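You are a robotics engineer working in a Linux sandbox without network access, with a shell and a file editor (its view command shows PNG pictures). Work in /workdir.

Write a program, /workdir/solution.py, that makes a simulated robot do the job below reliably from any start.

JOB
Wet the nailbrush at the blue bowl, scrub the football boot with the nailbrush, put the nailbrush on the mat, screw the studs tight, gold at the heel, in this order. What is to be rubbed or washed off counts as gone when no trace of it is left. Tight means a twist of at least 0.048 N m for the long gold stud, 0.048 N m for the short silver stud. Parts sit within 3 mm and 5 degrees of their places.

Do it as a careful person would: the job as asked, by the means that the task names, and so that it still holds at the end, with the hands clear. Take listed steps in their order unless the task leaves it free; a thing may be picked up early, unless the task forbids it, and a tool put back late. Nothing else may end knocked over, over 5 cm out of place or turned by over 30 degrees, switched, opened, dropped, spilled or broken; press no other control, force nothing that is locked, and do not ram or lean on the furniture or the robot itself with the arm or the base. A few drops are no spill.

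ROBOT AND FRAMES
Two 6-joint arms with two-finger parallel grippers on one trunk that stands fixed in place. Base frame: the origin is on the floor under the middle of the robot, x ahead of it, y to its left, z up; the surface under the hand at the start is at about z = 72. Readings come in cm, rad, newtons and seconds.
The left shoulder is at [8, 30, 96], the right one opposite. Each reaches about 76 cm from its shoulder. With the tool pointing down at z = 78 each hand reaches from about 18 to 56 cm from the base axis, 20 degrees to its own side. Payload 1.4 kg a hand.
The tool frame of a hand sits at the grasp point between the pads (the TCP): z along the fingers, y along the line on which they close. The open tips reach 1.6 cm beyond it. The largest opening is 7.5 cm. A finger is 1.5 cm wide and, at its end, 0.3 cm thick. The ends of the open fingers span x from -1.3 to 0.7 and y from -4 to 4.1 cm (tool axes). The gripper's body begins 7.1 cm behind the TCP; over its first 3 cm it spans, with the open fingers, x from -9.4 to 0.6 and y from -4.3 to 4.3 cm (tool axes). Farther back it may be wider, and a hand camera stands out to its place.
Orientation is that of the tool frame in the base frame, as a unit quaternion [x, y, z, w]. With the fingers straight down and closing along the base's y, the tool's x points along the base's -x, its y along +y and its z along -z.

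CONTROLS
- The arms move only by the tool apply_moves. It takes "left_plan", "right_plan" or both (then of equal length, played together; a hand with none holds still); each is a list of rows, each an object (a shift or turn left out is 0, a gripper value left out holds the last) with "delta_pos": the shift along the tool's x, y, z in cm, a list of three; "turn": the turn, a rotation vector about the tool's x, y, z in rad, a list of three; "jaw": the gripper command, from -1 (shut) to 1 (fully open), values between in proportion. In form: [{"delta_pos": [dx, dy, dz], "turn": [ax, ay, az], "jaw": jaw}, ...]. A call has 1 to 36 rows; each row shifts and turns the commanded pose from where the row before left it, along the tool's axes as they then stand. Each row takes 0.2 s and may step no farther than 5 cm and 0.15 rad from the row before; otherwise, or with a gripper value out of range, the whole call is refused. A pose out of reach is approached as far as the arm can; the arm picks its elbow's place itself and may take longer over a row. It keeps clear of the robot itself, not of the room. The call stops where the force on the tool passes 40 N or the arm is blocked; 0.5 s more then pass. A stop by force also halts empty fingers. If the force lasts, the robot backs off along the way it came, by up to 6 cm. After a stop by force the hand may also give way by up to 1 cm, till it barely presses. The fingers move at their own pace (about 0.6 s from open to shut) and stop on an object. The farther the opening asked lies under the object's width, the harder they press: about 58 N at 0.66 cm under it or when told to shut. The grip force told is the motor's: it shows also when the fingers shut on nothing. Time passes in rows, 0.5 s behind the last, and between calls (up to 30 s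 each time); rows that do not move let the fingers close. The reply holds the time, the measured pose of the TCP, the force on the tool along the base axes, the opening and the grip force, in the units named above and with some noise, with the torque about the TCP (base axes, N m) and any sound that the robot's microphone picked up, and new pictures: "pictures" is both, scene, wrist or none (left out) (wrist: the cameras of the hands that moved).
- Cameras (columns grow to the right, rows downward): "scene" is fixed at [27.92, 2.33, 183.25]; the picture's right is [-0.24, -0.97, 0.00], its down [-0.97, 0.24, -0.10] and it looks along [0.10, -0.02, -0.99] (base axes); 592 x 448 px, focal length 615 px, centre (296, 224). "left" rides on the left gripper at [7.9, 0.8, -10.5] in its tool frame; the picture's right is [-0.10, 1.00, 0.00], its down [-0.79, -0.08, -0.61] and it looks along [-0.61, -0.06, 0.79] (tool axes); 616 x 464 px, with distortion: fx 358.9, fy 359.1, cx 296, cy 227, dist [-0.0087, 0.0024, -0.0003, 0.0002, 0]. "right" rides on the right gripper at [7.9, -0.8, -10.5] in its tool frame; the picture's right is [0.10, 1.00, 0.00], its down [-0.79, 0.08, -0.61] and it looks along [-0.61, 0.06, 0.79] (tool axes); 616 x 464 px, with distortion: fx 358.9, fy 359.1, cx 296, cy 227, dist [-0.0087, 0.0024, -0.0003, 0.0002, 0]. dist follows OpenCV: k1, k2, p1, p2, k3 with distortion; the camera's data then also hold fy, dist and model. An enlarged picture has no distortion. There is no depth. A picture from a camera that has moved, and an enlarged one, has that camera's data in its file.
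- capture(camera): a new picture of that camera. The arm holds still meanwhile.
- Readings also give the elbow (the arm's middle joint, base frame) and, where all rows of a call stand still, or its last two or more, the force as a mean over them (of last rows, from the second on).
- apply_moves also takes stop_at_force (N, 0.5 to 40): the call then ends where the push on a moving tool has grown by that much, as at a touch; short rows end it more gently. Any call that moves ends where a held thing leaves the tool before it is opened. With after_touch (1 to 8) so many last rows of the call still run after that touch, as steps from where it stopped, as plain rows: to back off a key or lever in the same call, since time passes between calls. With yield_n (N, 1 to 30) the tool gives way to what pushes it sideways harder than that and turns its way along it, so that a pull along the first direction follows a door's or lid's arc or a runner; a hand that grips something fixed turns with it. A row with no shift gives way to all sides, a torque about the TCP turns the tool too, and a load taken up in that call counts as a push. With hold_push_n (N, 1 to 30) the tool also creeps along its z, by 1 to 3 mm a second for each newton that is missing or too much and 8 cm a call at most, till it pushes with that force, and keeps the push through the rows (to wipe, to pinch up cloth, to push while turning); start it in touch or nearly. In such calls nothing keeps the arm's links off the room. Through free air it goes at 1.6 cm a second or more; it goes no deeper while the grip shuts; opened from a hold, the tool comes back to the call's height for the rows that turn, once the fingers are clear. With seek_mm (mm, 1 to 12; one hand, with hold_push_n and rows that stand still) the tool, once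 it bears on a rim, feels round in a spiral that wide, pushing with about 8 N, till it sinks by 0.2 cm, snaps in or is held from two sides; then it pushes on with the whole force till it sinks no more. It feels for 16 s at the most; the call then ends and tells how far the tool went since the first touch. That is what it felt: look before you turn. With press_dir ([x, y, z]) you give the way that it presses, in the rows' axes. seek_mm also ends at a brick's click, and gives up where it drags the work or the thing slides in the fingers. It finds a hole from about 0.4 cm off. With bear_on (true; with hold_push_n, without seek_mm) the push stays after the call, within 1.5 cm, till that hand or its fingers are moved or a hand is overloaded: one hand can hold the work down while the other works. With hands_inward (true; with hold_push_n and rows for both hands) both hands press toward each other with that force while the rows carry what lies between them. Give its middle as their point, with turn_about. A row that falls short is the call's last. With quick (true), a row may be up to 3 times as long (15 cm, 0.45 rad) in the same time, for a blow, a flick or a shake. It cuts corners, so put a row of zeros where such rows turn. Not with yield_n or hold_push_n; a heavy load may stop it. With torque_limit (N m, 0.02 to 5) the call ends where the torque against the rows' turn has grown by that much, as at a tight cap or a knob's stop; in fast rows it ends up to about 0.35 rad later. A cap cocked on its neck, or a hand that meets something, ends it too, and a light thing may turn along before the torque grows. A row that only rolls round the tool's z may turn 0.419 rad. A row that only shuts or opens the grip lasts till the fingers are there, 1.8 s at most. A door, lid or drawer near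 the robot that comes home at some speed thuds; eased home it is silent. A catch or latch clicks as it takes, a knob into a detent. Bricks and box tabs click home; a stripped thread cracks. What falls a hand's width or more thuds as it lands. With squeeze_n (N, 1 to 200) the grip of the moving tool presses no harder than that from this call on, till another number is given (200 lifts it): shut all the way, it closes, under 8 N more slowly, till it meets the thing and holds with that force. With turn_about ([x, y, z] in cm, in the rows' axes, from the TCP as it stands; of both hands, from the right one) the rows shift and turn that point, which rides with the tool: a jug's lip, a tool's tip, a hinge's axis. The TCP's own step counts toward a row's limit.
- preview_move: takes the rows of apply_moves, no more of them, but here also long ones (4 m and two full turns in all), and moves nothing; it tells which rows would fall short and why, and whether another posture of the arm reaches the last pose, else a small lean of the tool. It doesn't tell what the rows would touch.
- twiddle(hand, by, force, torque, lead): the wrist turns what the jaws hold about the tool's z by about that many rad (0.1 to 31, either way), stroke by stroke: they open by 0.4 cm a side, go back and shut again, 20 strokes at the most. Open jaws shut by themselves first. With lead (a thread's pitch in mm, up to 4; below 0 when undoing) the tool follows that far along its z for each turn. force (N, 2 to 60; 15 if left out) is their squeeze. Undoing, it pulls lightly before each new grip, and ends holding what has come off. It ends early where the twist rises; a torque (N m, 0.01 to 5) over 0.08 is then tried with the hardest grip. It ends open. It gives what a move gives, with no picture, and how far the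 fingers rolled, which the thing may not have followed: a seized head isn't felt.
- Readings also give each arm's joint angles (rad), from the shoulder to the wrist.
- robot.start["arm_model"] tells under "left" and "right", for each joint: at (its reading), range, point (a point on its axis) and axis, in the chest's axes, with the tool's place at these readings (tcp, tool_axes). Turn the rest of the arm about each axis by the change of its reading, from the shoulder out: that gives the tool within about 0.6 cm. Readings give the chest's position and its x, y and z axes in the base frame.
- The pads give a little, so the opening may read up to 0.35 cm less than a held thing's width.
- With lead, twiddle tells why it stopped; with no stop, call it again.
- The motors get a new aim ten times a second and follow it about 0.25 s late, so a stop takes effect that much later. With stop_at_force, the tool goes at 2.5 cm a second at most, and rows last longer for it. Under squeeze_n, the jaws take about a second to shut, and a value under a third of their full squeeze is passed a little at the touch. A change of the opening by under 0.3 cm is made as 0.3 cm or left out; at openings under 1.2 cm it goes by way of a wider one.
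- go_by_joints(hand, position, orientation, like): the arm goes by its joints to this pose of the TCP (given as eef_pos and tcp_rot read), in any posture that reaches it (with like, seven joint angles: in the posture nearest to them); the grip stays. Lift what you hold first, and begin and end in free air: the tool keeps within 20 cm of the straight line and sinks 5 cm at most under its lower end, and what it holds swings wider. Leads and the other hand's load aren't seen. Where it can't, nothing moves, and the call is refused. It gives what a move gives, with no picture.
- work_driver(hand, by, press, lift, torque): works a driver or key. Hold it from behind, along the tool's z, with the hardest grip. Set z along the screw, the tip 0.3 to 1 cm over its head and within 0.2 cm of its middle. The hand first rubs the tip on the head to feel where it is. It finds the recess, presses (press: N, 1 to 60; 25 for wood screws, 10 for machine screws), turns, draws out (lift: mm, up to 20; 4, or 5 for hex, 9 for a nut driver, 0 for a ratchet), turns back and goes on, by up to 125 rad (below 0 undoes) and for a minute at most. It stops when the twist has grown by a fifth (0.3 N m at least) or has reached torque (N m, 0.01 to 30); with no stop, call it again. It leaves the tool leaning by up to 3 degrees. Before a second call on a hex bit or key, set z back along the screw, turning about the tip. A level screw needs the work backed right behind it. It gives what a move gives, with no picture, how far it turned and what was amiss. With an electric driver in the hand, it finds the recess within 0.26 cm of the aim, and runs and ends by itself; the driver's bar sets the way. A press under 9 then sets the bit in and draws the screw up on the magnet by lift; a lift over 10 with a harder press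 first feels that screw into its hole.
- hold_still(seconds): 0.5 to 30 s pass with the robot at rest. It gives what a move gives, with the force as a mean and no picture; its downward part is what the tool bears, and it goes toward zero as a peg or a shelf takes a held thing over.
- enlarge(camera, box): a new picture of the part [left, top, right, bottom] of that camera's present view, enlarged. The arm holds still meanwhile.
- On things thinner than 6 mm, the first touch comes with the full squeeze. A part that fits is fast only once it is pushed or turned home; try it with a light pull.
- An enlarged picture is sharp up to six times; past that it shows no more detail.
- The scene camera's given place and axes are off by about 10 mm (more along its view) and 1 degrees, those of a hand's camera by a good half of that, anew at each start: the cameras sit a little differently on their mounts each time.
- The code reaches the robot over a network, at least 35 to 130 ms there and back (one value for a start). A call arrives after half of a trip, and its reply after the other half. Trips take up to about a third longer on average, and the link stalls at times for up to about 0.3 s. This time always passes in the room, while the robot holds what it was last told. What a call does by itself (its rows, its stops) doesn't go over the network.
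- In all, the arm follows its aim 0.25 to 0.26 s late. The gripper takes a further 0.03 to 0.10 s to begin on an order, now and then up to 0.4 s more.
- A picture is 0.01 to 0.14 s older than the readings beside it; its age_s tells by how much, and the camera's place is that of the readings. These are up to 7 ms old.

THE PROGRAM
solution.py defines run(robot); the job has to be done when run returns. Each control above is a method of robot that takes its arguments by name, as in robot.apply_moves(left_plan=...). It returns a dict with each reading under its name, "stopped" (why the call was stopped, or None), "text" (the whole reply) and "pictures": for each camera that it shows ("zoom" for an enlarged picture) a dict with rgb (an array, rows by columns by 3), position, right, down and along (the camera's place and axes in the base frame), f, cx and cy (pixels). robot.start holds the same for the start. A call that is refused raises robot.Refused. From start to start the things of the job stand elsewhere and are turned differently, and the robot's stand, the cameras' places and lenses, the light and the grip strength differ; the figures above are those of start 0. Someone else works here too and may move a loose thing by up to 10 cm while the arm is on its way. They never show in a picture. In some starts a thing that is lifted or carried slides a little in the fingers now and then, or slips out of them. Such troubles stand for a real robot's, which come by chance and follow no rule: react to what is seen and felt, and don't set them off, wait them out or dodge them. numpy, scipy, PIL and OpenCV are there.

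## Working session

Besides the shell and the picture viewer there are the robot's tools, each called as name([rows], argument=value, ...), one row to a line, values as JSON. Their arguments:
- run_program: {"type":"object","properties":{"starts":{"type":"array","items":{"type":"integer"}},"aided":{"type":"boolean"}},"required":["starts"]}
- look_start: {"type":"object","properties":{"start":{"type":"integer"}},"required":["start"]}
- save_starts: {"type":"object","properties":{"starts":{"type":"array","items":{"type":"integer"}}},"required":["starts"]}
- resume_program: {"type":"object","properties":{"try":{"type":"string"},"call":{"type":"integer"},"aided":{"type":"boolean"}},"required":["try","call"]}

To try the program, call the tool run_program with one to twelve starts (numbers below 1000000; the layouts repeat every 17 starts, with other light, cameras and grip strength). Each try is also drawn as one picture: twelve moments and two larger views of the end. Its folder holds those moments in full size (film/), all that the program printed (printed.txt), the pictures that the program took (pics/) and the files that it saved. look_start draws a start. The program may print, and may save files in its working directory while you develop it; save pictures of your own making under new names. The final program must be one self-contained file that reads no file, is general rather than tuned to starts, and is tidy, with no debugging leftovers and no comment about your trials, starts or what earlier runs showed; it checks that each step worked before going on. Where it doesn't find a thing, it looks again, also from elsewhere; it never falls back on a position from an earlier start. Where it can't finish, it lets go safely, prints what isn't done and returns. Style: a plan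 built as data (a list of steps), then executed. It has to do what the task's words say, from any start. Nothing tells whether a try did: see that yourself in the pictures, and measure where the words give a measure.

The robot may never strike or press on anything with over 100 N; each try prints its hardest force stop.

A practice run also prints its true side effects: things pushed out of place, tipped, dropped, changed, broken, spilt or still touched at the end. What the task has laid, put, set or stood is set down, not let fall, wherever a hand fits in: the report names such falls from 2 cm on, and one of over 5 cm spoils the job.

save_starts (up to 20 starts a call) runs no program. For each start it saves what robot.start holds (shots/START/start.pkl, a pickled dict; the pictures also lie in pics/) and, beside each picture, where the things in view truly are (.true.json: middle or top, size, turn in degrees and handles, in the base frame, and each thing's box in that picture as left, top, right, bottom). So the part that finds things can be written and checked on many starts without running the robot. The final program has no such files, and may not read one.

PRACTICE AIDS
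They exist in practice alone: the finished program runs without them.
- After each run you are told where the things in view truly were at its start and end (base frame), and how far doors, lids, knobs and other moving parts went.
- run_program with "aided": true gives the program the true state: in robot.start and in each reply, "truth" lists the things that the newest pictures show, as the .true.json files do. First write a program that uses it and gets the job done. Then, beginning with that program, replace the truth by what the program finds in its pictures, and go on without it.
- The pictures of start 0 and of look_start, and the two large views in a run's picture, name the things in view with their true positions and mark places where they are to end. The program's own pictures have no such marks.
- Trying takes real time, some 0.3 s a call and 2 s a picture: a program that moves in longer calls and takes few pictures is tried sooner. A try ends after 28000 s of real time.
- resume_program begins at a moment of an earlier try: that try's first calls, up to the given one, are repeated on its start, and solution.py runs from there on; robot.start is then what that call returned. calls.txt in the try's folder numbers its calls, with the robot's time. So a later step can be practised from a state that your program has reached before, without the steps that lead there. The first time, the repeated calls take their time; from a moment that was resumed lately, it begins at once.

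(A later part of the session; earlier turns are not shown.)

```bash
cd /workdir; sed -n 1,270p src/p8*.py
```

```text
# ---------------------------------------------------------------- finding the studs

KINDS = ("gold", "gold", "silver", "silver", "silver", "silver")      # by socket
NEAR_AREA, WIDE_AREA = ((-25, -22), (1, 24)), ((-26, -42), (14, 27))
SOLE_AREA = (-5, -13), (5, 13)
SEEN = 0.26                               # least score of a stud's outline


def blobs(view, boot, area, height, grain=0.15):
    """Places on a level sheet that differ in colour from all that lies round them, each with its contrast."""
    x, y = (np.arange(low - 2.5, high + 2.5, grain) for low, high in zip(*area))
    points = boot.world(np.stack(np.meshgrid(x, y, [height], indexing="ij"), -1)[:, :, 0])
    known = view.shows(points.reshape(-1, 3)).reshape(points.shape[:2]) & (np.linalg.norm(points - view.p, axis=2) < 45)
    red, green, blue = np.moveaxis(np.log(view.colours(points, grain) + 10), -1, 0)
    look = cv2.GaussianBlur(np.dstack([red - green, 0.6 * (blue - green), 0.12 * green]), (0, 0), 0.7)
    look[~ndimage.binary_erosion(known, iterations=2)] = np.nan
    shifts = np.round(ring(0, 1.75 / grain, 16)[:, :2]).astype(int)
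    gaps = np.sort([np.linalg.norm(look - np.roll(look, shift, (0, 1)), axis=2) for shift in shifts], axis=0)
    odd = ndimage.gaussian_filter(ndimage.median_filter(np.where(np.isfinite(gaps[8]), gaps[0], 0), 7), 2)
    peaks = (odd == ndimage.maximum_filter(odd, int(3 / grain))) & (odd > 0.055)
    return list(zip(odd[peaks], points[peaks]))


def kind_at(view, place):
    patch = np.stack(np.meshgrid(*[np.linspace(-0.45, 0.45, 12)] * 2), -1) @ view.R[:, :2].T
    _, green, blue = view.colours(place + patch, 0.05).T + 5
    return "gold" if np.median(blue / green) < 0.55 else "silver"


def best_match(sketch, guesses, span, keep):
    """The stud that fits a picture best, of some guesses that may be up to `span` cm off."""
    rough = [refine(stud, [sketch], (0.15, 0.1, 0.1, 0.06), (0.7, 0.12)) for stud in recognise(sketch, guesses, span, keep)]
    rough = sorted(rough, key=lambda stud: -stud.score)[:3]
    return max((search(stud, [sketch], tilts=np.array([-7, 0, 7]) * DEG) for stud in rough), key=lambda stud: stud.score)


def turned(stud, angle):
    return stud.placed(stud.p, stud.R @ spin(UP, angle))


def named_like(stud, model):
    """The same stud with its corners numbered as in a model."""
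    return turned(stud, np.round(heading(model.R[:, 0] @ stud.R) / (60 * DEG)) * 60 * DEG)


# ---------------------------------------------------------------- handling a stud

WASHER_TOP = 0.07                         # above the sole
PITCH = 0.08
GRIP = np.array([0.22, 0.0, 1.32])        # where a leaning hand takes the hexagon, tool frame
ROUND_STUD = 3.1                          # opening that clears the hexagon's corners
# Ways to take a stud, for open and for narrow places: opening, least gap, and grip points with their drawbacks.
TAKES = [(ROUND_STUD, 0.1, [(GRIP, 0.0), ((-0.15, 0, 1.35), 0.1), ((0.33, 0, 1.45), 0.3)]),
         (2.55, -0.1, [(GRIP, 0.6), ((-0.15, 0, 1.35), 0.7), ((-0.5, 0, 1.35), 0.9), ((0.3, 0, 1.48), 1.0), ((-0.3, 0, 1.48), 1.1)])]
STROKE = 122 * DEG
UNFIT = 5.0                               # drawback of a grip that cannot start the thread


def hand_heading(R):
    return heading(R[..., 1]) - np.pi / 2


def hand_lean(held):
    """Lean of a hand that holds a stud upright."""
    return np.arctan2(-held.axis[..., 0], -held.axis[..., 2])


def holding_axes(held, yaw, tilt=0.0):
    """Tool axes at a heading that hold a stud with its cone tilted forward by an angle."""
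    sideways = unit(np.array([0, 1.0, 0]) - held.axis * held.axis[1])
    return spin(UP, yaw) @ spin((0, 1, 0), tilt) @ np.array([np.cross(sideways, held.axis), sideways, held.axis])


def upright(held, tip, yaw):
    """Tool pose at a heading that holds a stud upright with its pin's end at a point."""
    R = holding_axes(held, yaw)
    return tip - R @ held.tip, R


def leaning(point, yaw, lean, grip=GRIP):
    R = attitude(yaw, lean)
    return point - R @ grip, R


def stud_grips(stud, points):
    """Tool poses that take a stud's hexagon between nearly level jaws, each with its drawback."""
    leans = [attitude(0, lean) for lean in np.arange(-35, 51, 5) * DEG]
    for k, across in enumerate(level(np.arange(12) * 30 * DEG) @ stud.R.T):
        if abs(across[2]) < 0.35:
            forward = unit(np.cross(across, UP))
            axes = np.array([forward, across, np.cross(forward, across)]).T
            for R, (point, drawback) in itertools.product(axes @ leans, points):
                yield (stud.middle - R @ point, R), drawback + 0.5 * (k % 2 == 0)


def arc(pose_at, start, end, step=0.135):
    return [pose_at(yaw) for yaw in np.linspace(start, end, 2 + int(abs(end - start) / step))[1:]]


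class Fitter(Washer):
    """Finds the studs, starts them in their sockets and screws them tight, all with the left hand."""

    def __init__(self, robot):
        super().__init__(robot)
        self.screwed, self.seats, self.tight, self.tried = {}, {}, set(), []

    # -- looking

    def close_up(self, place, width, skip=None):
        view = self.left.zoom(place, width)
        view.solids += self.scene.solids(skip)
        return Sketch(view, place)

    def examine(self, place, known=None, span=1.0):
        """The stud near a place in a new close picture, however it lies."""
        sketch = self.close_up(place, 5 + 2 * span, known)
        kind = known.kind if known else kind_at(sketch.view, place)
        found = best_match(sketch, [stud.placed(stud.p - stud.middle + place, stud.R) for stud in resting_poses(kind)], span, 12)
        same = best_match(sketch, [known], span, 1) if known else found
        end_on = abs(unit(same.p - sketch.view.p) @ same.axis) > 0.85
        return same if same.score > found.score - (0.1 if end_on else 0.02) and same.score > SEEN else found

    def watch(self, stud, span=0.5, turns=(0,)):
        """A stud that lies about as believed, in a new close picture; and that picture."""
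        sketch = self.close_up(stud.middle, 4.5 + span, stud)
        guesses = [turned(stud, angle * DEG) for angle in turns]
        seen = max(best_match(sketch, guesses, span, 3), search(stud, [sketch], (-0.1, 0, 0.1)), key=lambda s: s.score)
        ray = unit(seen.middle - sketch.view.p)
        farther = (seen.middle - stud.middle) @ ray
        if seen.score < 1.3 * stud.sureness and abs(farther) < 1.2:
            seen.p = seen.p - farther * ray / (1 + (seen.score / stud.sureness) ** 12)
            seen = search(seen, [sketch], (-0.05, 0, 0.05), fixed=ray)
        seen.sureness = max(seen.score, 0.98 * stud.sureness)
        return named_like(seen, stud), sketch

    def rest(self, stud):
        """Put a seen stud down on what lies under it."""
        boot, bottom = self.scene.boot, stud.hull()[:, 2].min()
        floors = self.scene.ground(ring(stud.middle, 0.6))
        if stud.tilt < 10 * DEG and np.linalg.norm((boot.holes - stud.p)[:, :2], axis=1).min() < 0.6:
            floors = np.array([0, -PIN]) + boot.holes[0, 2]
        stud.p = stud.p + (floors[abs(floors - bottom).argmin()] - bottom) * UP
        return stud

    def survey(self):
        """Find all studs that are not screwed in, first where they belong and then all over the table."""
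        arm, scene, boot, used = self.left, self.scene, self.scene.boot, []
        scene.studs, scene.searched = list(self.screwed.values()), False
        self.park(self.right)
        arm.set_opening(FULL_OPENING)
        for (left, near), (right, far) in (NEAR_AREA, SOLE_AREA, NEAR_AREA, WIDE_AREA):
            points = boot.world(list(itertools.product(np.arange(left, right, 3), np.arange(near, far, 3), [0])))
            points[:, 2] = 1 + scene.ground(points - (right - left > 12) * 5 * UP)
            for _ in range(5):
                if len(points) and len(scene.studs) < len(KINDS):
                    points = points[~self.visit(arm, points, (24, 30), used, 0.75)]
                    self.note_studs(arm.look())
        scene.searched = True

    def note_studs(self, view):
        scene = self.scene
        view.solids += scene.solids()
        found = blobs(view, scene.boot, WIDE_AREA, BOARD + 0.9) + blobs(view, scene.boot, SOLE_AREA, 0.9)
        for _, place in sorted(found, key=lambda blob: -blob[0])[:8]:
            if all(np.linalg.norm(np.cross(known.middle - view.p, unit(place - view.p))) > 1.4 for known in scene.studs):
                stud = self.examine(place)
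                if stud.score > SEEN and sum(known.kind == stud.kind for known in scene.studs) < KINDS.count(stud.kind):
                    scene.studs.append(self.rest(stud))
                    for socket, seat in self.seats.items():
                        if stud.tilt < 8 * DEG and np.linalg.norm((stud.p - seat)[:2]) < 0.5 and stud.p[2] > seat[2] - 1:
                            self.screwed.setdefault(socket, stud)

    # -- plans

    def swing(self, point, pose_at, skip=()):
        """The range of headings round a point, a stroke wide at the most, through which the hand turns freely."""
        arm, straight = self.left, heading(point - self.left.base)
        yaws = straight + np.arange(-99, 100, 3) * DEG
        free = self.scene.room(arm, [pose_at(yaw) for yaw in yaws], ROUND_STUD, skip) > 0.02
        labels, count = ndimage.label(free)
        if not count:
            return straight, straight
        low, high = yaws[labels == np.bincount(labels)[1:].argmax() + 1][[0, -1]]
        half = min(STROKE, high - low) / 2
        middle = np.clip(straight, low + half, high - half)
        return middle - half, middle + half

    def heading_near(self, yaw):
        """The hand's present heading, counted within half a turn of a given one."""
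        return yaw + wrap(hand_heading(self.left.pose()[1]) - yaw)

    def above(self, pose, height):
        """A pose higher up, and drawn back as far as the arm's reach asks."""
        arm = self.left
        poses = [(pose[0] + height * (UP - back * level(hand_heading(pose[1]))), pose[1]) for back in (0, 0.3, 0.6, 1.0)]
        return poses[np.minimum(arm.chain.margin(arm.joints(*stack(poses))), 0.04).argmax()]

    def start_drawback(self, socket, held):
        """How badly a grip on a stud serves for starting it in a socket."""
        lean, (x, _, z) = hand_lean(held), held.middle
        if not (24 * DEG < lean < 54 * DEG and abs(held.axis[1]) < 0.3 and -0.65 < x < 0.6 and z < 1.72):
            return UNFIT + abs(wrap(lean - 42 * DEG))
        key = socket, len(self.scene.studs), round(lean / DEG / 2), tuple(np.round([x, z, held.axis[1]], 1))
            seat = self.scene.boot.sockets[socket]
            self.known[key] = np.ptp(self.swing(seat, lambda yaw: upright(held, seat, yaw)))
        return 3 * (STROKE - self.known[key]) + 3 * abs(lean - 43 * DEG) if self.known[key] > 64 * DEG else UNFIT + 0.3

    def best_take(self, stud, socket):
        """The least drawback at which a stud can be taken, and the pose and opening for it."""
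        arm, best = self.left, (np.inf, None, None)
        for opening, gap, points in TAKES:
            poses, drawbacks = zip(*stud_grips(stud, points))
            places, axes = stack(poses)
            room, free = np.full(len(poses), np.inf), np.arange(len(poses))
            for up, width in ((0, opening), (1.2, opening), (2.6, opening), (0, FLATS)):
                if len(free):
                    room[free] = np.minimum(room[free], self.scene.room(arm, [raised(poses[i], up) for i in free], width, (stud,)))
                    free = free[room[free] > gap]
            eyes = places + axes @ arm.mount[0]
            blind = np.mean([np.any([hidden(eyes, stud.middle + up * UP, solid) for solid in self.scene.solids(stud)], 0)
                             for up in (-0.3, 0.1, 0.5)], 0)
            for i in free:
                drawback = drawbacks[i] + 2 * blind[i] + 0.25 / (room[i] + 0.15) + self.start_drawback(socket, stud.seen_from(poses[i]))
                drawback += 0.3 * wrap(hand_heading(axes[i]) - heading(stud.p - arm.base)) ** 2
                drawback += 0.6 * sum(np.linalg.norm(p - places[i]) < 1.5 and np.trace(R.T @ axes[i]) > 2.85 for p, R in self.tried)
                best = min(best, (drawback, poses[i], opening), key=lambda b: b[0])
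            if best[0] < 10:
                break
        return best

    def best_lay(self, socket):
        """Where and how to put the held stud down so that it can be taken better."""
        arm, scene, options = self.left, self.scene, []
        held, cone = arm.held, 109 if arm.held.kind == "gold" else 120
        for tilt, turn in itertools.product((0, 40, -40, 90, -90, cone, -cone), np.arange(-90, 91, 30) * DEG):
            for place in scene.boot.world(list(itertools.product((-21.5, -16, -8.5), range(-18, 19, 6), [BOARD]))):
                stud = held.carried((np.zeros(3), holding_axes(held, heading(place - arm.base) + turn, tilt * DEG)))
                stud.p = stud.p + (place - stud.middle) * [1, 1, 0] + (scene.ground(place) - stud.hull()[:, 2].min()) * UP
                if all(np.linalg.norm(other.p - stud.p) > 4.5 for other in scene.studs):
                    options.append((stud, abs(tilt) / 40 + 0.3 * (scene.ground(place) == scene.table)))
        studs, drawbacks = zip(*options)
        room = np.min([scene.room(arm, [raised(held.holder(stud), up) for stud in studs], ROUND_STUD) for up in (0, 2.6)], 0)
        drawbacks = np.where(room > 0.05, drawbacks + 0.1 / (abs(room) + 0.05), np.inf)
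        tried = [i for i in np.argsort(drawbacks + 0.01 * np.sin(np.arange(len(studs))))[:30] if room[i] > 0.05]
        if not tried:
            raise Trouble("there is no place to put the stud down")
        return studs[min(tried, key=lambda i: 0.3 * drawbacks[i] + self.best_take(studs[i], socket)[0])]

    # -- handling

    def feel_stud(self, span=0.8):
        """Make sure that the stud is still in the hand and see how it sits there; the picture."""
        arm = self.left
        if arm.opening < 0.25:
            arm.held, self.scene.searched = None, False
            raise Trouble("the stud left the hand")
        seen, sketch = self.watch(arm.load(), span)
        if seen.score < 0.4:
            held = arm.held
            turns = [from_vector(np.array(v) * DEG) for v in itertools.product((-20, 0, 20), (-40, -20, 0, 20, 40), (-20, 0, 20))]
            guesses = [held.placed(held.middle - R @ held.R @ held.CENTRE, R @ held.R).carried(arm.pose()) for R in turns]
            seen = max(seen, best_match(sketch, guesses, 1.0, 10), key=lambda stud: stud.score)
        if seen.score > SEEN:
            arm.held = seen.seen_from(arm.pose())
        return sketch

    def take_stud(self, stud, grip, opening):
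```

```bash
cd /workdir; sed -n 271,510p src/p8*.py; cat src/exp.py src/off.py
```

```text
        arm, scene = self.left, self.scene
        self.tried.append(grip)
        arm.set_opening(opening)
        scene.travel(arm, raised(grip, 2.6))
        arm.resync()
        arm.relax()
        wanted, seen = stud.seen_from(grip), named_like(self.examine(stud.middle, stud, 1.2), stud)
        if seen.score < SEEN:
            scene.searched = False
            raise Trouble("the stud is not where it was")
        same = np.linalg.norm(seen.middle - stud.middle) < 1.0 and np.linalg.norm(to_vector(seen.R @ stud.R.T)) < 10 * DEG
        stud.p, stud.R, stud.sureness = seen.p, seen.R, 0.0
        if not same:
            return self.rest(stud)
        arm.line(raised(wanted.holder(stud), 0.2), step=0.7)
        for attempt in range(6):
            arm.settle(wanted.holder(stud), wanted.middle, (0.12, 0.025, 0.12), arm.pose()[1], tries=3)
            arm.relax()
            seen = self.watch(stud)[0]
            if seen.score < SEEN or np.linalg.norm(to_vector(seen.R @ stud.R.T)) > 14 * DEG:
                if attempt:
                    arm.rise(2.6)
                    return self.rest(stud)
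                continue
            stud.p, stud.R, stud.sureness = seen.p, seen.R, seen.sureness
            miss = stud.seen_from(arm.pose()).middle - wanted.middle
            if abs(miss[1]) < 0.035 + 0.01 * attempt and np.linalg.norm(miss) < 0.16:
                break
        held = stud.seen_from(arm.pose())
        arm.set_opening(0, rest=9, squeeze_n=6)
        if 1.3 < arm.opening < 2.2:
            scene.studs.remove(stud)
            arm.held = held
            arm.set_opening(0, rest=3, squeeze_n=40)
        else:
            arm.set_opening(opening, rest=4)
        self.debug('taken')
        arm.rise(3, step=0.8)

    def lay_stud(self, place):
        arm = self.left
        self.scene.travel(arm, raised(arm.held.holder(place), 2.6))
        self.feel_stud()
        pose = named_like(arm.held.carried(arm.pose()), place).seen_from(arm.pose()).holder(place)
        arm.line(raised(pose, 0.5), step=0.7)
        arm.line(raised(pose, -0.25), step=0.15, rest=2)
        arm.relax()
        self.scene.studs.append(self.rest(arm.load()))
        arm.held = None
        arm.set_opening(ROUND_STUD, rest=6)
        arm.rise(2.6, step=0.7)

    def fetch(self, socket):
        """Get a stud of the right kind into the hand in a grip that can start it, by way of other grips if need be."""
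        arm, scene = self.left, self.scene
        for _ in range(12):
            if arm.held:
                self.feel_stud()
                if arm.held.kind == KINDS[socket] and self.start_drawback(socket, arm.held) < UNFIT:
                    return
                self.lay_stud(self.best_lay(socket))
            if not scene.searched:
                self.survey()
            if socket in self.screwed:
                return
            takes = [(*self.best_take(stud, socket), stud) for stud in scene.studs
                     if stud.kind == KINDS[socket] and stud not in self.screwed.values()]
            _, grip, opening, stud = min(takes, key=lambda take: take[0] - 20 * (take[3].p[2] > scene.boot.p[2]), default=[None] * 4)
            if grip is None:
                scene.searched = False
                raise Trouble(f"no {KINDS[socket]} stud can be taken")
            self.take_stud(stud, grip, opening)
        raise Trouble("the stud cannot be brought upright")

    # -- screwing

    def find_seat(self, socket, sketch, near, span=0.3):
        """The middle of a socket's washer in a picture, and how well it was seen."""
        shifts = np.arange(-span, span + 0.01, 0.1)
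        washer = search(Rings(near, WASHER), [sketch], shifts, loose=(0.6, 0.003), reach=0.07)
        return washer.p, washer.score

    def start_thread(self, socket):
        """Set the held stud on a socket and turn it till its thread has caught."""
        arm, scene = self.left, self.scene
        seat = self.seats.get(socket, scene.boot.sockets[socket] + WASHER_TOP * UP)
        high = self.swing(seat, lambda yaw: upright(arm.held, seat, yaw))[1]
        scene.travel(arm, self.above(upright(arm.held, seat, high), 4))
        arm.resync()
        arm.relax()
        self.feel_stud()
        found, score = self.find_seat(socket, self.close_up(seat, 3.5), seat)
        if score < 0.28:
            found, score = self.find_seat(socket, self.close_up(seat, 6), seat, 1.2)
        if score < 0.22:
            self.seats.pop(socket, None)
            raise Trouble("the socket was not made out")
        self.seats[socket] = seat = found
        for offset in (0, 0, 0.14, -0.14, 0.28, -0.28):
            if self.start_drawback(socket, arm.held) >= UNFIT:
                raise Trouble("the stud has slid in the fingers")
            high = self.swing(seat, lambda yaw: upright(arm.held, seat, yaw))[1]
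            arm.follow(arc(lambda yaw: upright(arm.held, seat + 0.9 * UP, yaw), self.heading_near(high), high), rest=0)
            arm.line(upright(arm.held, seat + 0.35 * UP, high), step=0.7)
            for attempt in range(5):
                arm.relax()
                sketch = self.feel_stud(0.4)
                sketch.view.solids.append(arm.load().solid())
                (found, score), side = self.find_seat(socket, sketch, seat), unit(np.cross(seat - sketch.view.p, UP))
                if score > 0.25 and abs((found - seat) @ side) < 0.3:
                    seat = seat + 0.8 * side * ((found - seat) @ side)
                aim = seat + offset * np.cross(UP, side)
                if np.linalg.norm((arm.load().tip - aim)[:2]) < 0.06 + 0.01 * attempt:
                    break
                arm.settle(upright(arm.held, aim + 0.28 * UP, high), arm.held.tip, (0.04, 0.04, 0.15), tries=4)
            if self.first_turn(socket, aim, high):
                return
        arm.rise(3)
        raise Trouble("the thread did not catch")

    def first_turn(self, socket, aim, high):
        """Press the stud down, turn it and pull lightly. Unless it then comes up, let go of it and say so."""
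        arm, caught = self.left, True
        low = self.swing(aim, lambda yaw: upright(arm.held, aim - 0.2 * UP, yaw))[0]
        poses = [upright(arm.held, aim - depth * UP, high) for depth in (-0.05, 0.1, 0.25, 0.4, 0.4)]
        aims = arm.aims(arm.joints(*stack(poses + arc(lambda yaw: upright(arm.held, aim - 0.35 * UP, yaw), high, low, 0.1))))
        try:
            arm.send(aims + aims[-1:])
            self.debug('first turn %.0f %.0f' % (high / DEG, low / DEG))
            pressed = arm.load().tip[2]
            for _ in range(2):
                arm.rise(0.7, step=0.2)
                self.debug('pulled')
            self.feel_stud()
            caught = arm.load().tip[2] < pressed + 0.55
        finally:
            if caught and arm.held:
                self.screwed[socket], arm.held = arm.load(), None
                self.scene.studs.append(self.screwed[socket])
                arm.relax()
                arm.set_opening(ROUND_STUD, rest=3)
                arm.rise(2.6, step=0.7)
        return caught

    def follow_stud(self, socket, span=0.5):
        """See how far a started stud has come, and how it is turned."""
        stud = self.screwed[socket]
        stud.R = spin(UP, heading(stud.R[:, 0]))
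        seen = self.watch(stud, span, (0, -20, 20))[0]
        if seen.score < SEEN or seen.tilt > 8 * DEG or np.linalg.norm(seen.p - stud.p) > span + 0.4:
            return False
        stud.p, stud.R = seen.p, spin(UP, heading(seen.R[:, 0]))
        return True

    def run_down(self, socket):
        """Turn a started stud stroke by stroke till it stands so fast that it forces the jaws apart."""
        arm, stud, seat = self.left, self.screwed[socket], self.seats[socket]
        swings = [(lean, *self.swing(seat, lambda yaw: leaning(seat + 0.6 * UP, yaw, lean), (stud,)))
                  for lean in np.array([50, 45, 40, 35, 53]) * DEG]
        lean, low, high = max(swings, key=lambda s: round(s[2] - s[1], 1))
        if high - low < 62 * DEG:
            raise Trouble("the hand has no room to turn the stud")

        def at(yaw, up=0.0):
            return leaning(np.r_[stud.p[:2], max(stud.middle[2], seat[2] + 0.6) + up], yaw, lean)

        def start():
            return high - (high + 2 * DEG - heading(stud.R[:, 0])) % (60 * DEG) + 2 * DEG

        def take(look):
            arm.follow(arc(lambda yaw: at(yaw, 0.2), self.heading_near(low), start()), rest=int(look))
            if look and self.follow_stud(socket):
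                arm.follow(arc(lambda yaw: at(yaw, 0.1), self.heading_near(low), start()), rest=0)
            arm.follow([at(start())] * 7, rest=0, jaws=[arm.jaw] + [-1.0] * 6, squeeze_n=25)
            self.debug('shut')
            return arm.opening

        def turn(end, step, **options):
            try:
                arm.follow(arc(at, start(), end, step), **options)
                self.debug('turned')
                return arm.opening
            finally:
                stud.R = spin(UP, hand_heading(arm.pose()[1]))
                arm.jaw = 2 * ROUND_STUD / FULL_OPENING - 1
                arm.relax(2)

        def strokes(count):
            """Whether that many strokes go without a rise of the twist."""
            askew = False
            try:
                for stroke in range(count):
                    askew = abs(take(stroke % 4 == 0 or askew) - FLATS + 0.08) > 0.08
                    stud.p = stud.p - PITCH * (start() - low) / (2 * np.pi) * UP
                    turn(low, 0.135, torque_limit=0.15)
            except Stopped:
                return False
            return True

        seated, spun = None, False
        for turns in (6.5, 2, 2, 6.5, 2, 2):
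            self.scene.travel(arm, self.above(at(start()), 2.6))
            arm.resync()
            if not self.follow_stud(socket, 0.9):
                arm.line(self.above(at(low + 10 * DEG), 2.6))
                if not self.follow_stud(socket, 0.9):
                    del self.screwed[socket]
                    self.scene.searched = False
                    raise Trouble("the stud does not stand in its socket")
            seated = seated or max(seat[2] + 0.25, stud.p[2] - 0.25)
            if spun and stud.p[2] > seated + 0.1:
                del self.screwed[socket]
                raise Trouble("the stud turns without going down")
            arm.line(self.above(at(start()), 2.6))
            arm.line(at(start(), 0.2), step=0.7)
            if stud.p[2] < seated:
                shut = take(True)
                if turn(start() - 27 * DEG, 0.05, rest=2) > shut + 0.1 and shut > FLATS - 0.2:
                    self.tight.add(socket)
                    return arm.rise(3, step=0.7)
            spun = strokes(round(turns * 6 / (np.degrees(high - low) // 60))) and turns > 6
            arm.back_off()
        raise Trouble("the stud does not get tight")

    def screw_in(self, socket):
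        if socket not in self.screwed:
            self.fetch(socket)
        if socket not in self.screwed:
            self.start_thread(socket)
        if socket not in self.tight:
            self.run_down(socket)
import json
LOG=[]
def truth(robot,arm=None):
    r=robot.capture(camera=arm.side if arm else 'scene'); return r['truth']
def near(T,p,name='stud'):
    c=[t for t in T if name in t['name']]
    return min(c,key=lambda t:np.linalg.norm(np.array(t['centre'])-p)) if c else None
def quick_cal(sc,arm,count=7):
    boot=sc.boot
    p,R=arm.pose(); arm.line((p+[0,0,7],R),rest=0); arm.resync()
    q,eye=sc.lookouts(arm,boot.sockets,(22,27,33,40))
    steep=unit(eye-boot.p)[:,2]; k=steep>min(.5,steep.max()-.15); q,eye=q[k],eye[k]
    for g in spread_out(q,q[np.linalg.norm(q-np.median(q,0),axis=1).argmin()],count):
        sc.travel(arm,arm.pose_at(g)); v=arm.look()
        arm.brightest=np.maximum(arm.brightest,v.rgb.max(2))
        ok=boot.sight(arm,v)
        if ok: rms=arm.calibrate()
        log('cal',len(q),g,ok,len(arm.sightings[-1][2]) if ok else 0,round(rms,2) if ok else '')
    arm.tips=finger_tips(arm); rms=arm.calibrate()
    e=arm.error;log('calibrated',arm.side,arm.tips is not None,round(rms,2),'off',e[:6]/DEG,'shift',e[6:9],'cam',e[9:12],e[12:15]/DEG,'lash',(BACKLASH+e[16:])/DEG)
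def guard(f):
    def run(robot):
        import traceback
        try: f(robot)
        except Exception as e:
            log(traceback.format_exc()); print('EXC',repr(e)[:100])
    return run
def save_state(name,*arms):
    pickle.dump([{k:v for k,v in a.__dict__.items() if k not in('robot','reply','lens','chain')}|{'chain':a.chain.__dict__} for a in arms],open(name,'wb'))

def startno():
    return int(os.getcwd().split('start')[-1])
import os
def gpoint(lean):
    d=np.array([np.sin(lean),0,np.cos(lean)]); f=np.array([-np.cos(lean),0,np.sin(lean)])
    s=np.clip(.2*(1/np.tan(max(lean,.01))-np.tan(lean)),-.35,.7)
    return np.array([.5,0,1.58])-.25*d+s*f
def at(point,yaw,lean,G=None):
    R=attitude(yaw,lean); return point-R@(gpoint(lean) if G is None else G),R
def say(tag,arm,G=np.zeros(3),ref=np.zeros(3)):
    p,R=arm.pose(); r=arm.reply
    print(tag,'t%.0f'%r['clock'],'at',p+R@G-ref,'yaw %.1f'%(heading(R[:,1])/DEG-90),'open %.2f'%arm.opening,'grip',r[arm.side+'_grip_force'],'F',arm.force,'M',r[arm.side+'_moment'],r['stopped'] or '', ' '.join(l for l in r['text'].split('\n') if 'sound' in l or 'hear' in l))
def tz(robot,arm,point,width,ref):
    import json
    arm.lens.p,arm.lens.R=arm.camera(arm.pose()); size=arm.lens.size
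    half=size/2*np.clip(width*arm.lens.scale(point)/size[0],1/6,1.); mid=np.clip(arm.lens.pixels(point),half,size-half)
    r=robot.enlarge(camera=arm.side,box=[float(v) for v in np.r_[mid-half,mid+half]])
    t=near(r.get('truth',[]),point)
    if t: print('   truth',np.array(t['centre'])-ref,t['yaw'],t['tilt'])
    return arm.view(r['pictures']['zoom']),t
_log=open('log.txt','w')
def log(*a):
    print(*a,file=_log,flush=True)
def say(tag,arm,G=np.zeros(3),ref=np.zeros(3)):
    p,R=arm.pose(); r=arm.reply
    log(tag,'t%.0f'%r['clock'],'at',p+R@G-ref,'yaw %.1f'%(heading(R[:,1])/DEG-90),'open %.2f'%arm.opening,'grip',r[arm.side+'_grip_force'],'F',arm.force,'M',r[arm.side+'_moment'],r['stopped'] or '', [l for l in r['text'].split('\n') if not l.startswith(('left','right','chest','clock','stopped'))] or '')
TR={}
def tz(robot,arm,point,width):
    arm.lens.p,arm.lens.R=arm.camera(arm.pose()); size=arm.lens.size
    half=size/2*np.clip(width*arm.lens.scale(point)/size[0],1/6,1.); mid=np.clip(arm.lens.pixels(point),half,size-half)
    r=robot.enlarge(camera=arm.side,box=[float(v) for v in np.r_[mid-half,mid+half]])
    TR['t']=near(r.get('truth',[]),point)
    return arm.view(r['pictures']['zoom'])
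def tt(ref=0):
    t=TR['t']; return 'truth %s %d/%d'%(np.array(t['centre'])-ref,t['yaw'],t['tilt']) if t else ''
NPIC=[0]
def keep(view,*bodies,sk=None):
    from PIL import Image
    im=(255*(view.rgb/255)**.7).astype(np.uint8).copy()
    for b in bodies:
        P,A,L=b.edges(view.p)
        if sk is not None: k=sk.visible(P); P,A=P[k],A[k]
        for a,c in zip(view.pixels(P-.025*A),view.pixels(P+.025*A)): cv2.line(im,tuple((a*16).astype(int)),tuple((c*16).astype(int)),(255,0,255),1,cv2.LINE_AA,4)
    NPIC[0]+=1; Image.fromarray(im).save('fit%03d.jpg'%NPIC[0],quality=85); return NPIC[0]
DATA=[]
def stash(tag,view,arm,**k):
    DATA.append(dict(tag=tag,view={a:b for a,b in view.__dict__.items() if a!='rgb'},png=cv2.imencode('.png',view.rgb)[1],pose=arm.pose(),opening=arm.opening,truth=TR.get('t'),q=arm.q,sense=arm.sense,
        **{a:(b.__dict__ if isinstance(b,Body) else b) for a,b in k.items()}))
    with open('data.pkl','ab') as f: pickle.dump(DATA.pop(),f)
def spy(robot):
    """log every zoom's truth"""
    real=robot.enlarge
    def enlarge(**k):
        r=real(**k); TR['all']=r.get('truth',[]); return r
    robot.enlarge=enlarge
    g=globals(); w=g['watch']
    def watch(arm,guess,*a,**k):
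        s,sk=w(arm,guess,*a,**k); TR['t']=near(TR['all'],s.middle); i=keep(sk.view,s,sk=sk); h=s.seen_from(arm.pose())
        if TR.get('stash'): stash('watch',sk.view,arm,stud=s,guess=guess)
        log('  see',i,s.kind[0],'%.2f'%s.score,'mid',s.middle,'tilt %.1f yaw %.1f'%(s.tilt/DEG,heading(s.R[:,0])/DEG),'in',h.middle,tt()); return s,sk
    g['watch']=watch
def say(tag,arm,G=np.zeros(3),ref=np.zeros(3)):
    p,R=arm.pose(); r=arm.reply
    log(tag,'t%.0f'%r['clock'],'at',p+R@G-ref,'yaw %.1f'%(heading(R[:,1])/DEG-90),'open %.2f'%arm.opening,'grip',r[arm.side+'_grip_force'],'F',arm.force,'M',r[arm.side+'_moment'],r['stopped'] or '', [l for l in r['text'].split('\n') if not l.startswith(('left','right','chest','clock','stop'))] or '')
STD=('clock','_eef_pos','_tcp_rot','_contact_force','_moment','_opening','_grip_force','_joint angles','_elbow','chest','_mean force','picture','joints allow','stops so far')
def tap(robot):
    """log odd reply lines, keep newest truth"""
    for name in ('apply_moves','go_by_joints','capture','enlarge','hold_still'):
        def w(real=getattr(robot,name),name=name,**k):
            r=real(**k); TR['clock']=r.get('clock',TR.get('clock')); TR['n']=TR.get('n',0)+1
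            if r.get('truth'): TR['all']=r['truth']
            odd=[l for l in r['text'].split('\n') if l.strip() and not any(s in l.split(':')[0] for s in STD)]
            if name in('apply_moves','go_by_joints') and (odd or r['stopped']): log('    !',TR['n'],name,r['stopped'],' / '.join(odd)[:300])
            return r
        setattr(robot,name,w)
def trace(obj,*names):
    for name in names:
        def w(*a,real=getattr(obj,name),name=name,**k):
            log('t%.0f #%d'%(TR.get('clock') or 0,TR.get('n',0)),name,*[x.side if isinstance(x,Arm) else x for x in a if isinstance(x,(str,Arm,int,float))])
            return real(*a,**k)
        setattr(obj,name,w)
def tru(name,p=0):
    t=near(TR.get('all',[]),p,name); return 'truth %s y%s t%s'%(t.get('centre',t.get('top')),t.get('yaw'),t.get('tilt')) if t else 'truth -'
def spy_large():
    g=globals(); f=g['fit_large']
    def fit_large(guesses,view,*a):
        guess=guesses[0]; bs=f(guesses,view,*a); b=bs[0]; i=keep(view,b,sk=Sketch(view,b.middle)); br=isinstance(b,Brush)
        log('   fit',i,'brush' if br else 'bowl','%.2f'%b.score,b.p-(1.85*b.axis if br else 2.5*UP),'y%.0f t%.1f'%(heading(b.R[:,0])/DEG,b.tilt/DEG),'moved',b.p-guess.p,tru('brush' if br else 'bowl')); return bs
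    g['fit_large']=fit_large
def freeze(J,name='state.pkl'):
    """pickle a station's state for resume_program"""
    import types
    def enc(o):
        if isinstance(o,(Arm,Chain,View,Boot,Body,Scene)): return ('@',type(o).__name__,{k:enc(v) for k,v in o.__dict__.items() if k not in('robot','reply') and not callable(v)})
        if isinstance(o,list): return [enc(x) for x in o]
        return o
    pickle.dump({k:enc(v) for k,v in J.__dict__.items() if k not in('robot','known','debug') and not callable(v)},open(name,'wb')); log('FROZEN',name,'at call',TR.get('n'))
def thaw(robot,name,C):
    def dec(o):
        if isinstance(o,tuple) and len(o)==3 and isinstance(o[0],str) and o[0]=='@':
            K=globals()[o[1]]; x=K.__new__(K); x.__dict__.update({k:dec(v) for k,v in o[2].items()})
            if K is Arm: x.robot=robot; x.reply=robot.start
            return x
        if isinstance(o,list): return [dec(x) for x in o]
        return o
    J=C.__new__(C); J.__dict__.update({k:dec(v) for k,v in pickle.load(open(name,'rb')).items()}); J.robot=robot; J.known={}; return J

def attempt(J,name,*a,tries=4):
    for i in range(tries):
        try:
            for arm in (J.left,J.right):
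                if arm.astray: arm.back_off()
            return getattr(J,name)(*a)
        except Trouble as e:
            import traceback; log('TROUBLE',name,e,[f.name for f in traceback.extract_tb(e.__traceback__) if f.name!='w'][1:])
    raise RuntimeError('gave up '+name)
def spy_travel(J):
    for arm in (J.left,J.right):
        def w(real=arm.resync,arm=arm):
            if not arm.astray and abs(arm.aim-arm.q).max()>.05: log('   RESYNC',arm.side,'aim',arm.aim,'q',arm.q)
            real()
        arm.resync=w
def spy_studs(J):
    def desc(s):
        t=near(TR.get('all',[]),s.middle+TR.get('off',0)); h=s.seen_from(J.left.pose())
        return '%s %.2f mid %s t%.0f y%.0f in %s lean %.0f | %s'%(s.kind[0],s.score,s.middle,s.tilt/DEG,heading(s.R[:,0])/DEG,h.middle,hand_lean(h)/DEG,
            '%s %s y%s t%s'%(t['name'][-8:],t['centre'],t.get('yaw'),t.get('tilt')) if t else '-')
    def close_up(*a,real=J.close_up,**k):
        TR['sk']=real(*a,**k); return TR['sk']
    def watch(stud,*a,real=J.watch,**k):
        s,sk=real(stud,*a,**k); log('   see',keep(sk.view,s,sk=sk),desc(s)); return s,sk
    def examine(*a,real=J.examine,**k):
        s=real(*a,**k); log('   exa',keep(TR['sk'].view,s,sk=TR['sk']),desc(s)); return s
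    def find_seat(socket,sk,near_,*a,real=J.find_seat):
        p,sc=real(socket,sk,near_,*a); log('   seat',keep(sk.view,Rings(p,WASHER),sk=sk),'%.2f'%sc,p,p-J.scene.boot.sockets[socket]); return p,sc
    def best_take(stud,socket,real=J.best_take):
        r=real(stud,socket)
        if not TR.get('quiet'):
            h=stud.seen_from(r[1]) if r[1] else None
            log('   take?',stud.kind[0],J.scene.boot.local(stud.middle),'t%.0f'%(stud.tilt/DEG),'%.2f'%r[0],r[2],h and 'in %s lean %.0f yaw %.0f'%(h.middle,hand_lean(h)/DEG,hand_heading(r[1][1])/DEG))
        return r
    def best_lay(socket,real=J.best_lay):
        TR['quiet']=1
        try: s=real(socket)
        finally: TR['quiet']=0
        log('   lay',J.scene.boot.local(s.middle),'t%.0f'%(s.tilt/DEG)); return s
    def swing(*a,real=J.swing,**k):
        r=real(*a,**k); TR['swing']=np.array(r)/DEG; return r
    for f in (close_up,watch,examine,find_seat,best_take,best_lay,swing): setattr(J,f.__name__,f)
    trace(J,'survey','take_stud','lay_stud','start_thread','run_down')
    J.debug=lambda tag:say('    '+tag,J.left,GRIP)
def freeze(J,name='state.pkl'):
    import cloudpickle_ as cp
    cp.dump(J,name,globals()); log('FROZEN',name,'at call',TR.get('n'))
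def thaw(robot,name,C):
    import cloudpickle_ as cp
    return cp.load(robot,name,C,globals())
def spy_all(robot,J):
    import traceback
    tap(robot); spy_travel(J); spy_studs(J); spy_large()
    trace(J,'locate','take_brush','set_brush','scrub_round')
    def mud_left(arm,real=J.mud_left):
        m=real(arm); log('   MUD %.2f'%m); return m
    J.mud_left=mud_left
    def attempt(step,real=J.attempt):
        def action(*a):
            try: return step.action(*a)
            except Exception as e:
                log('TROUBLE' if isinstance(e,Trouble) else 'BUG',repr(e)[:150],['%s:%d'%(f.name,f.lineno) for f in traceback.extract_tb(e.__traceback__) if 'exp' not in f.filename and '<str' not in f.filename]); raise
        n=TR.get('n'); ok=real(step._replace(action=action))
        if TR.get('n')!=n:
            TR['k']=TR.get('k',0)+1; log('DONE' if ok else 'FAILED',step.goal,'t',TR['clock'],'cpu %.0f'%time.process_time()); freeze(J,'state%02d.pkl'%TR['k'])
        if 'calib' in step.goal and robot.start.get('truth'):
            b=near(robot.start['truth'],0,'boot')
            if b: TR['off']=np.array([*b['centre'][:2],86.4])-J.scene.boot.p; log('off',-TR['off'])
        return ok
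    J.attempt=attempt
_print=print
def print(*a):
    log('PRINT',*a)
    if str(a[0]).startswith(('Not done','The job','EXC')): _print(str(a[0])[:100])
import sys; sys.path.insert(0,'/workdir/src'); sys.path.insert(0,'/workdir')
import dev,pickle,json,glob,time; dev.load(globals())
from PIL import Image
from sheet import sheet
def pic(f):
    d=json.load(open(f[:-4]+'.json')); d['rgb']=np.array(Image.open(f).convert('RGB')); return d
def show(ims,cols=4,w=None,out='/workdir/v/a.png'):
    ims=[np.dstack([i]*3) if i.ndim==2 else i for i in ims]
    if w: ims=[cv2.resize(i,(w,w*i.shape[0]//i.shape[1]),interpolation=cv2.INTER_AREA) for i in ims]
    H=max(i.shape[0] for i in ims); W=max(i.shape[1] for i in ims)
    ims=[np.pad(i,((0,H-i.shape[0]),(0,W-i.shape[1]),(0,0))) for i in ims]
    while len(ims)%cols: ims.append(0*ims[0])
    Image.fromarray(np.vstack([np.hstack(ims[i:i+cols]) for i in range(0,len(ims),cols)]).astype(np.uint8)).save(out)
def draw(view,stud,sk=None,crop=1.7,size=380):
    P,A,L=stud.edges(view.p)
    if sk is not None: k=sk.visible(P); P,A=P[k],A[k]
    c=view.pixels(stud.middle); s=view.scale(stud.middle)*crop; z=size/2/s
    M=np.array([[z,0,size/2-z*c[0]],[0,z,size/2-z*c[1]]])
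    im=cv2.warpAffine((255*(view.rgb/255)**.7).astype(np.uint8),M,(size,size),flags=cv2.INTER_CUBIC)
    for a,b in zip(view.pixels(P-.03*A),view.pixels(P+.03*A)):
        cv2.line(im,tuple(((M@[*a,1])*16).astype(int)),tuple(((M@[*b,1])*16).astype(int)),(255,0,255),1,cv2.LINE_AA,4)
    cv2.putText(im,'%s %.2f t%.0f'%(stud.kind[0],stud.score,stud.tilt/DEG),(2,13),0,.45,(255,0,0),1)
    return im
def data(run):
    out=[]
    with open(run+'/data.pkl','rb') as f:
        while True:
            try: d=pickle.load(f)
            except EOFError: return out
            v=View.__new__(View); v.solids=hand_solids(d['pose'],d['opening']); v.__dict__.update(d['view']); v.rgb=cv2.imdecode(d.pop('png'),1); d['view']=v
            for k,b in d.items():
                if isinstance(b,dict) and 'score' in b:
                    C=Stud if 'kind' in b else Rings if 'radii' in b else Brush; o=C.__new__(C); o.__dict__.update(b); d[k]=o
            out.append(d)
def offline(n):
    class R: start=pickle.load(open('/workdir/shots/%d/start.pkl'%n,'rb'))
    T=pickle.load(open('/workdir/layouts.pkl','rb'))[n]; get=lambda k:[t for t in T if k in t['name']]
    b=get('boot')[0]['centre']; sc=Scene(); sc.boot=sc.board=Boot([b[0],b[1],86.4],0)
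    return sc,Arm(R,'left'),Arm(R,'right'),get
def station(n,C):
    sc,L,A,get=offline(n); J=C(L.robot); J.scene=sc
    b=get('brush')[0]; sc.brush=Brush(np.r_[b['centre'][:2],76],spin(UP,b['yaw']*DEG)); sc.bowl=Rings(np.r_[get('bowl')[0]['centre'][:2],77],BOWL_RIM); sc.mat=Body(np.array(get('mat')[0]['top']),spin(UP,np.pi/2))
    return J,get
ln=lambda P:'lean %.0f head %.0f'%(np.arccos(-P[1][2,2])/DEG,wrap(hand_heading(P[1]))/DEG) if P else 'NONE'
```

```bash
cd /workdir; ls runs; grep -l "brush left the hand\|left the tool\|leaves the tool" runs/*/*/log.txt | head -30
```

```text
002_start0
003_start0
004_start0
004_start11
004_start17
005_start0
005_start20
005_start21
005_start22
005_start23
005_start24
005_start27
005_start28
005_start29
005_start31
005_start32
005_start33
006_start11
006_start15
007_start11
007_start15
008_start1
008_start18
008_start35
009_start1
009_start18
009_start35
009_start52
010_start1
010_start18
010_start35
010_start52
011_start1
011_start18
011_start35
011_start52
012_start1
012_start18
012_start35
012_start52
013_start1
013_start18
013_start35
014_start0
014_start17
014_start34
014_start51
015_start0
015_start17
015_start34
015_start51
016_start0
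016_start1
016_start11
016_start15
016_start2
016_start7
017_start1
017_start18
017_start35
017_start52
017_start69
017_start86
018_start0
018_start1
018_start10
018_start11
018_start13
018_start15
018_start16
018_start2
018_start4
018_start6
018_start7
018_start9
019_start1
020_start1
021_start12
021_start17
021_start19
021_start23
021_start24
021_start26
021_start27
021_start28
021_start3
021_start30
021_start33
021_start5
022_start34
022_start37
022_start38
022_start39
022_start40
022_start41
022_start44
022_start45
022_start46
022_start47
022_start48
022_start49
023_start0
023_start1
023_start13
023_start2
023_start8
023_start9
024_start54
024_start55
024_start56
024_start57
024_start58
024_start60
024_start61
024_start62
024_start63
024_start65
024_start66
024_start67
```

```bash
cd /workdir; cat lg.sh; ls runs/024* | head -20; for s in 56 63; do echo == $s; grep -n "TROUBLE\|DONE\|FAILED\|  ! \|^t[0-9]" runs/024*/start$s/log.txt | cut -c1-210 | head -40; done
```

```text
#!/bin/bash
# lg.sh run start pattern before after : condensed log round the first match
grep -v "^PRINT\|FROZEN" /workdir/runs/$1_start$2/log.txt | grep -v "^    shut\|^    turned" | sed 's/stopped in row \([0-9]*\) ([a-z]* hand): \(.\{30\}\).*/STOP \1 \2/' | grep -m${6:-1} -B$4 -A$5 -- "$3" | cut -c1-${W:-190}
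runs/024_start54:
calls.txt
film
film.png
fit001.jpg
fit002.jpg
fit003.jpg
fit004.jpg
fit005.jpg
fit006.jpg
fit007.jpg
fit008.jpg
fit009.jpg
fit010.jpg
fit011.jpg
fit012.jpg
fit013.jpg
fit014.jpg
fit015.jpg
fit016.jpg
== 56
== 63grep: runs/024*/start56/log.txt: No such file or directory
grep: runs/024*/start63/log.txt: No such file or directory
```

```bash
cd /workdir; for f in runs/0{16,18,21,22,24}_*/log.txt; do n=$(grep -c "brush left the hand\|left the tool\|leaves the tool\|has left" $f); [ $n -gt 0 ] && echo "$f $n $(grep -m1 -B3 "left the tool\|brush left the hand\|has left" $f | grep "^t[0-9]" | tail -1)"; done; for s in 56 63; do echo == $s; grep -n "TROUBLE\|DONE\|FAILED\|  ! \|^t[0-9]" runs/024_start$s/log.txt | cut -c1-190 | head -24; done; du -sh runs
```

```text
runs/016_start7/log.txt 1 
runs/018_start7/log.txt 3 t468 #175 set_brush left
runs/024_start56/log.txt 3 
runs/024_start58/log.txt 2 
runs/024_start60/log.txt 1 
runs/024_start61/log.txt 1 
runs/024_start63/log.txt 6 
runs/024_start65/log.txt 5 
runs/024_start67/log.txt 22 
== 56
1:DONE find the boot, the bowl, the brush and the mat t 12.4 cpu 3
3:DONE calibrate the left hand t 34.9 cpu 4
6:DONE calibrate the right hand t 54.0 cpu 5
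9:t54 #30 locate right bowl
11:t58 #33 locate right brush
13:t60 #35 take_brush right
24:DONE wet the brush at the bowl t 87.0 cpu 7
26:t87 #55 scrub_round left 3.0
28:t87 #56 set_brush right
30:t99 #64 locate left brush
32:t109 #67 take_brush left
40:    ! 88 apply_moves stopped in row 6 (left hand): the held thing left the tool; the commanded pose is now the measured one stopped in row 6 (left hand): the held thing left the tool; the
41:TROUBLE Stopped('stopped in row 6 (left hand): the held thing left the tool; the commanded pose is now the measured one') ['scrub:417', 'mud_left:379', 'visit:107', 'travel:157', 'send:18
42:t169 #90 scrub_round left 3.0
43:TROUBLE Trouble('the brush left the hand') ['scrub:416', 'scrub_round:391', 'hold_brush:323', 'feel_brush:278']
44:t169 #91 scrub_round left 3.0
45:t170 #92 locate left brush
46:TROUBLE Trouble('there is no free way for the left arm') ['scrub:416', 'scrub_round:391', 'hold_brush:336', 'locate:120', 'visit:107', 'travel:156', 'route:148']
47:t170 #92 scrub_round left 3.0
48:t171 #93 locate left brush
49:TROUBLE Trouble('there is no free way for the left arm') ['scrub:416', 'scrub_round:391', 'hold_brush:336', 'locate:120', 'visit:107', 'travel:156', 'route:148']
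50:t171 #93 scrub_round left 3.0
51:t172 #94 locate left brush
52:TROUBLE Trouble('there is no free way for the left arm') ['scrub:416', 'scrub_round:391', 'hold_brush:336', 'locate:120', 'visit:107', 'travel:156', 'route:148']
== 63
1:DONE find the boot, the bowl, the brush and the mat t 4.3 cpu 2
3:DONE calibrate the left hand t 25.3 cpu 3
6:DONE calibrate the right hand t 45.4 cpu 4
9:t45 #32 locate right bowl
11:t50 #35 locate right brush
13:t52 #37 take_brush right
17:    ! 45 apply_moves stopped in row 4 (right hand): the held thing left the tool; the commanded pose is now the measured one stopped in row 4 (right hand): the held thing left the tool; t
18:TROUBLE Stopped('stopped in row 4 (right hand): the held thing left the tool; the commanded pose is now the measured one') ['wet_brush:349', 'hold_brush:340', 'take_brush:303', 'rise:226'
19:t65 #47 locate right bowl
21:TROUBLE Trouble('the brush left the hand') ['wet_brush:349', 'hold_brush:323', 'feel_brush:278']
22:t68 #50 locate right bowl
24:t74 #53 locate right brush
26:t76 #55 take_brush right
32:    ! 66 apply_moves stopped in row 16 (right hand): the held thing left the tool; the commanded pose is now the measured one stopped in row 16 (right hand): the held thing left the tool;
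33:TROUBLE Stopped('stopped in row 16 (right hand): the held thing left the tool; the commanded pose is now the measured one') ['wet_brush:354', 'travel:157', 'send:185']
34:t95 #68 locate right bowl
35:TROUBLE Trouble('the bowl was not found') ['wet_brush:348', 'locate:132']
36:t130 #86 locate right bowl
37:TROUBLE Trouble('the bowl was not found') ['wet_brush:348', 'locate:132']
38:t168 #104 locate right bowl
39:TROUBLE Trouble('the bowl was not found') ['wet_brush:348', 'locate:132']
40:t206 #122 locate right bowl
41:TROUBLE Trouble('the bowl was not found') ['wet_brush:348', 'locate:132']
42:t244 #140 locate right bowl
4.6G	runs
```

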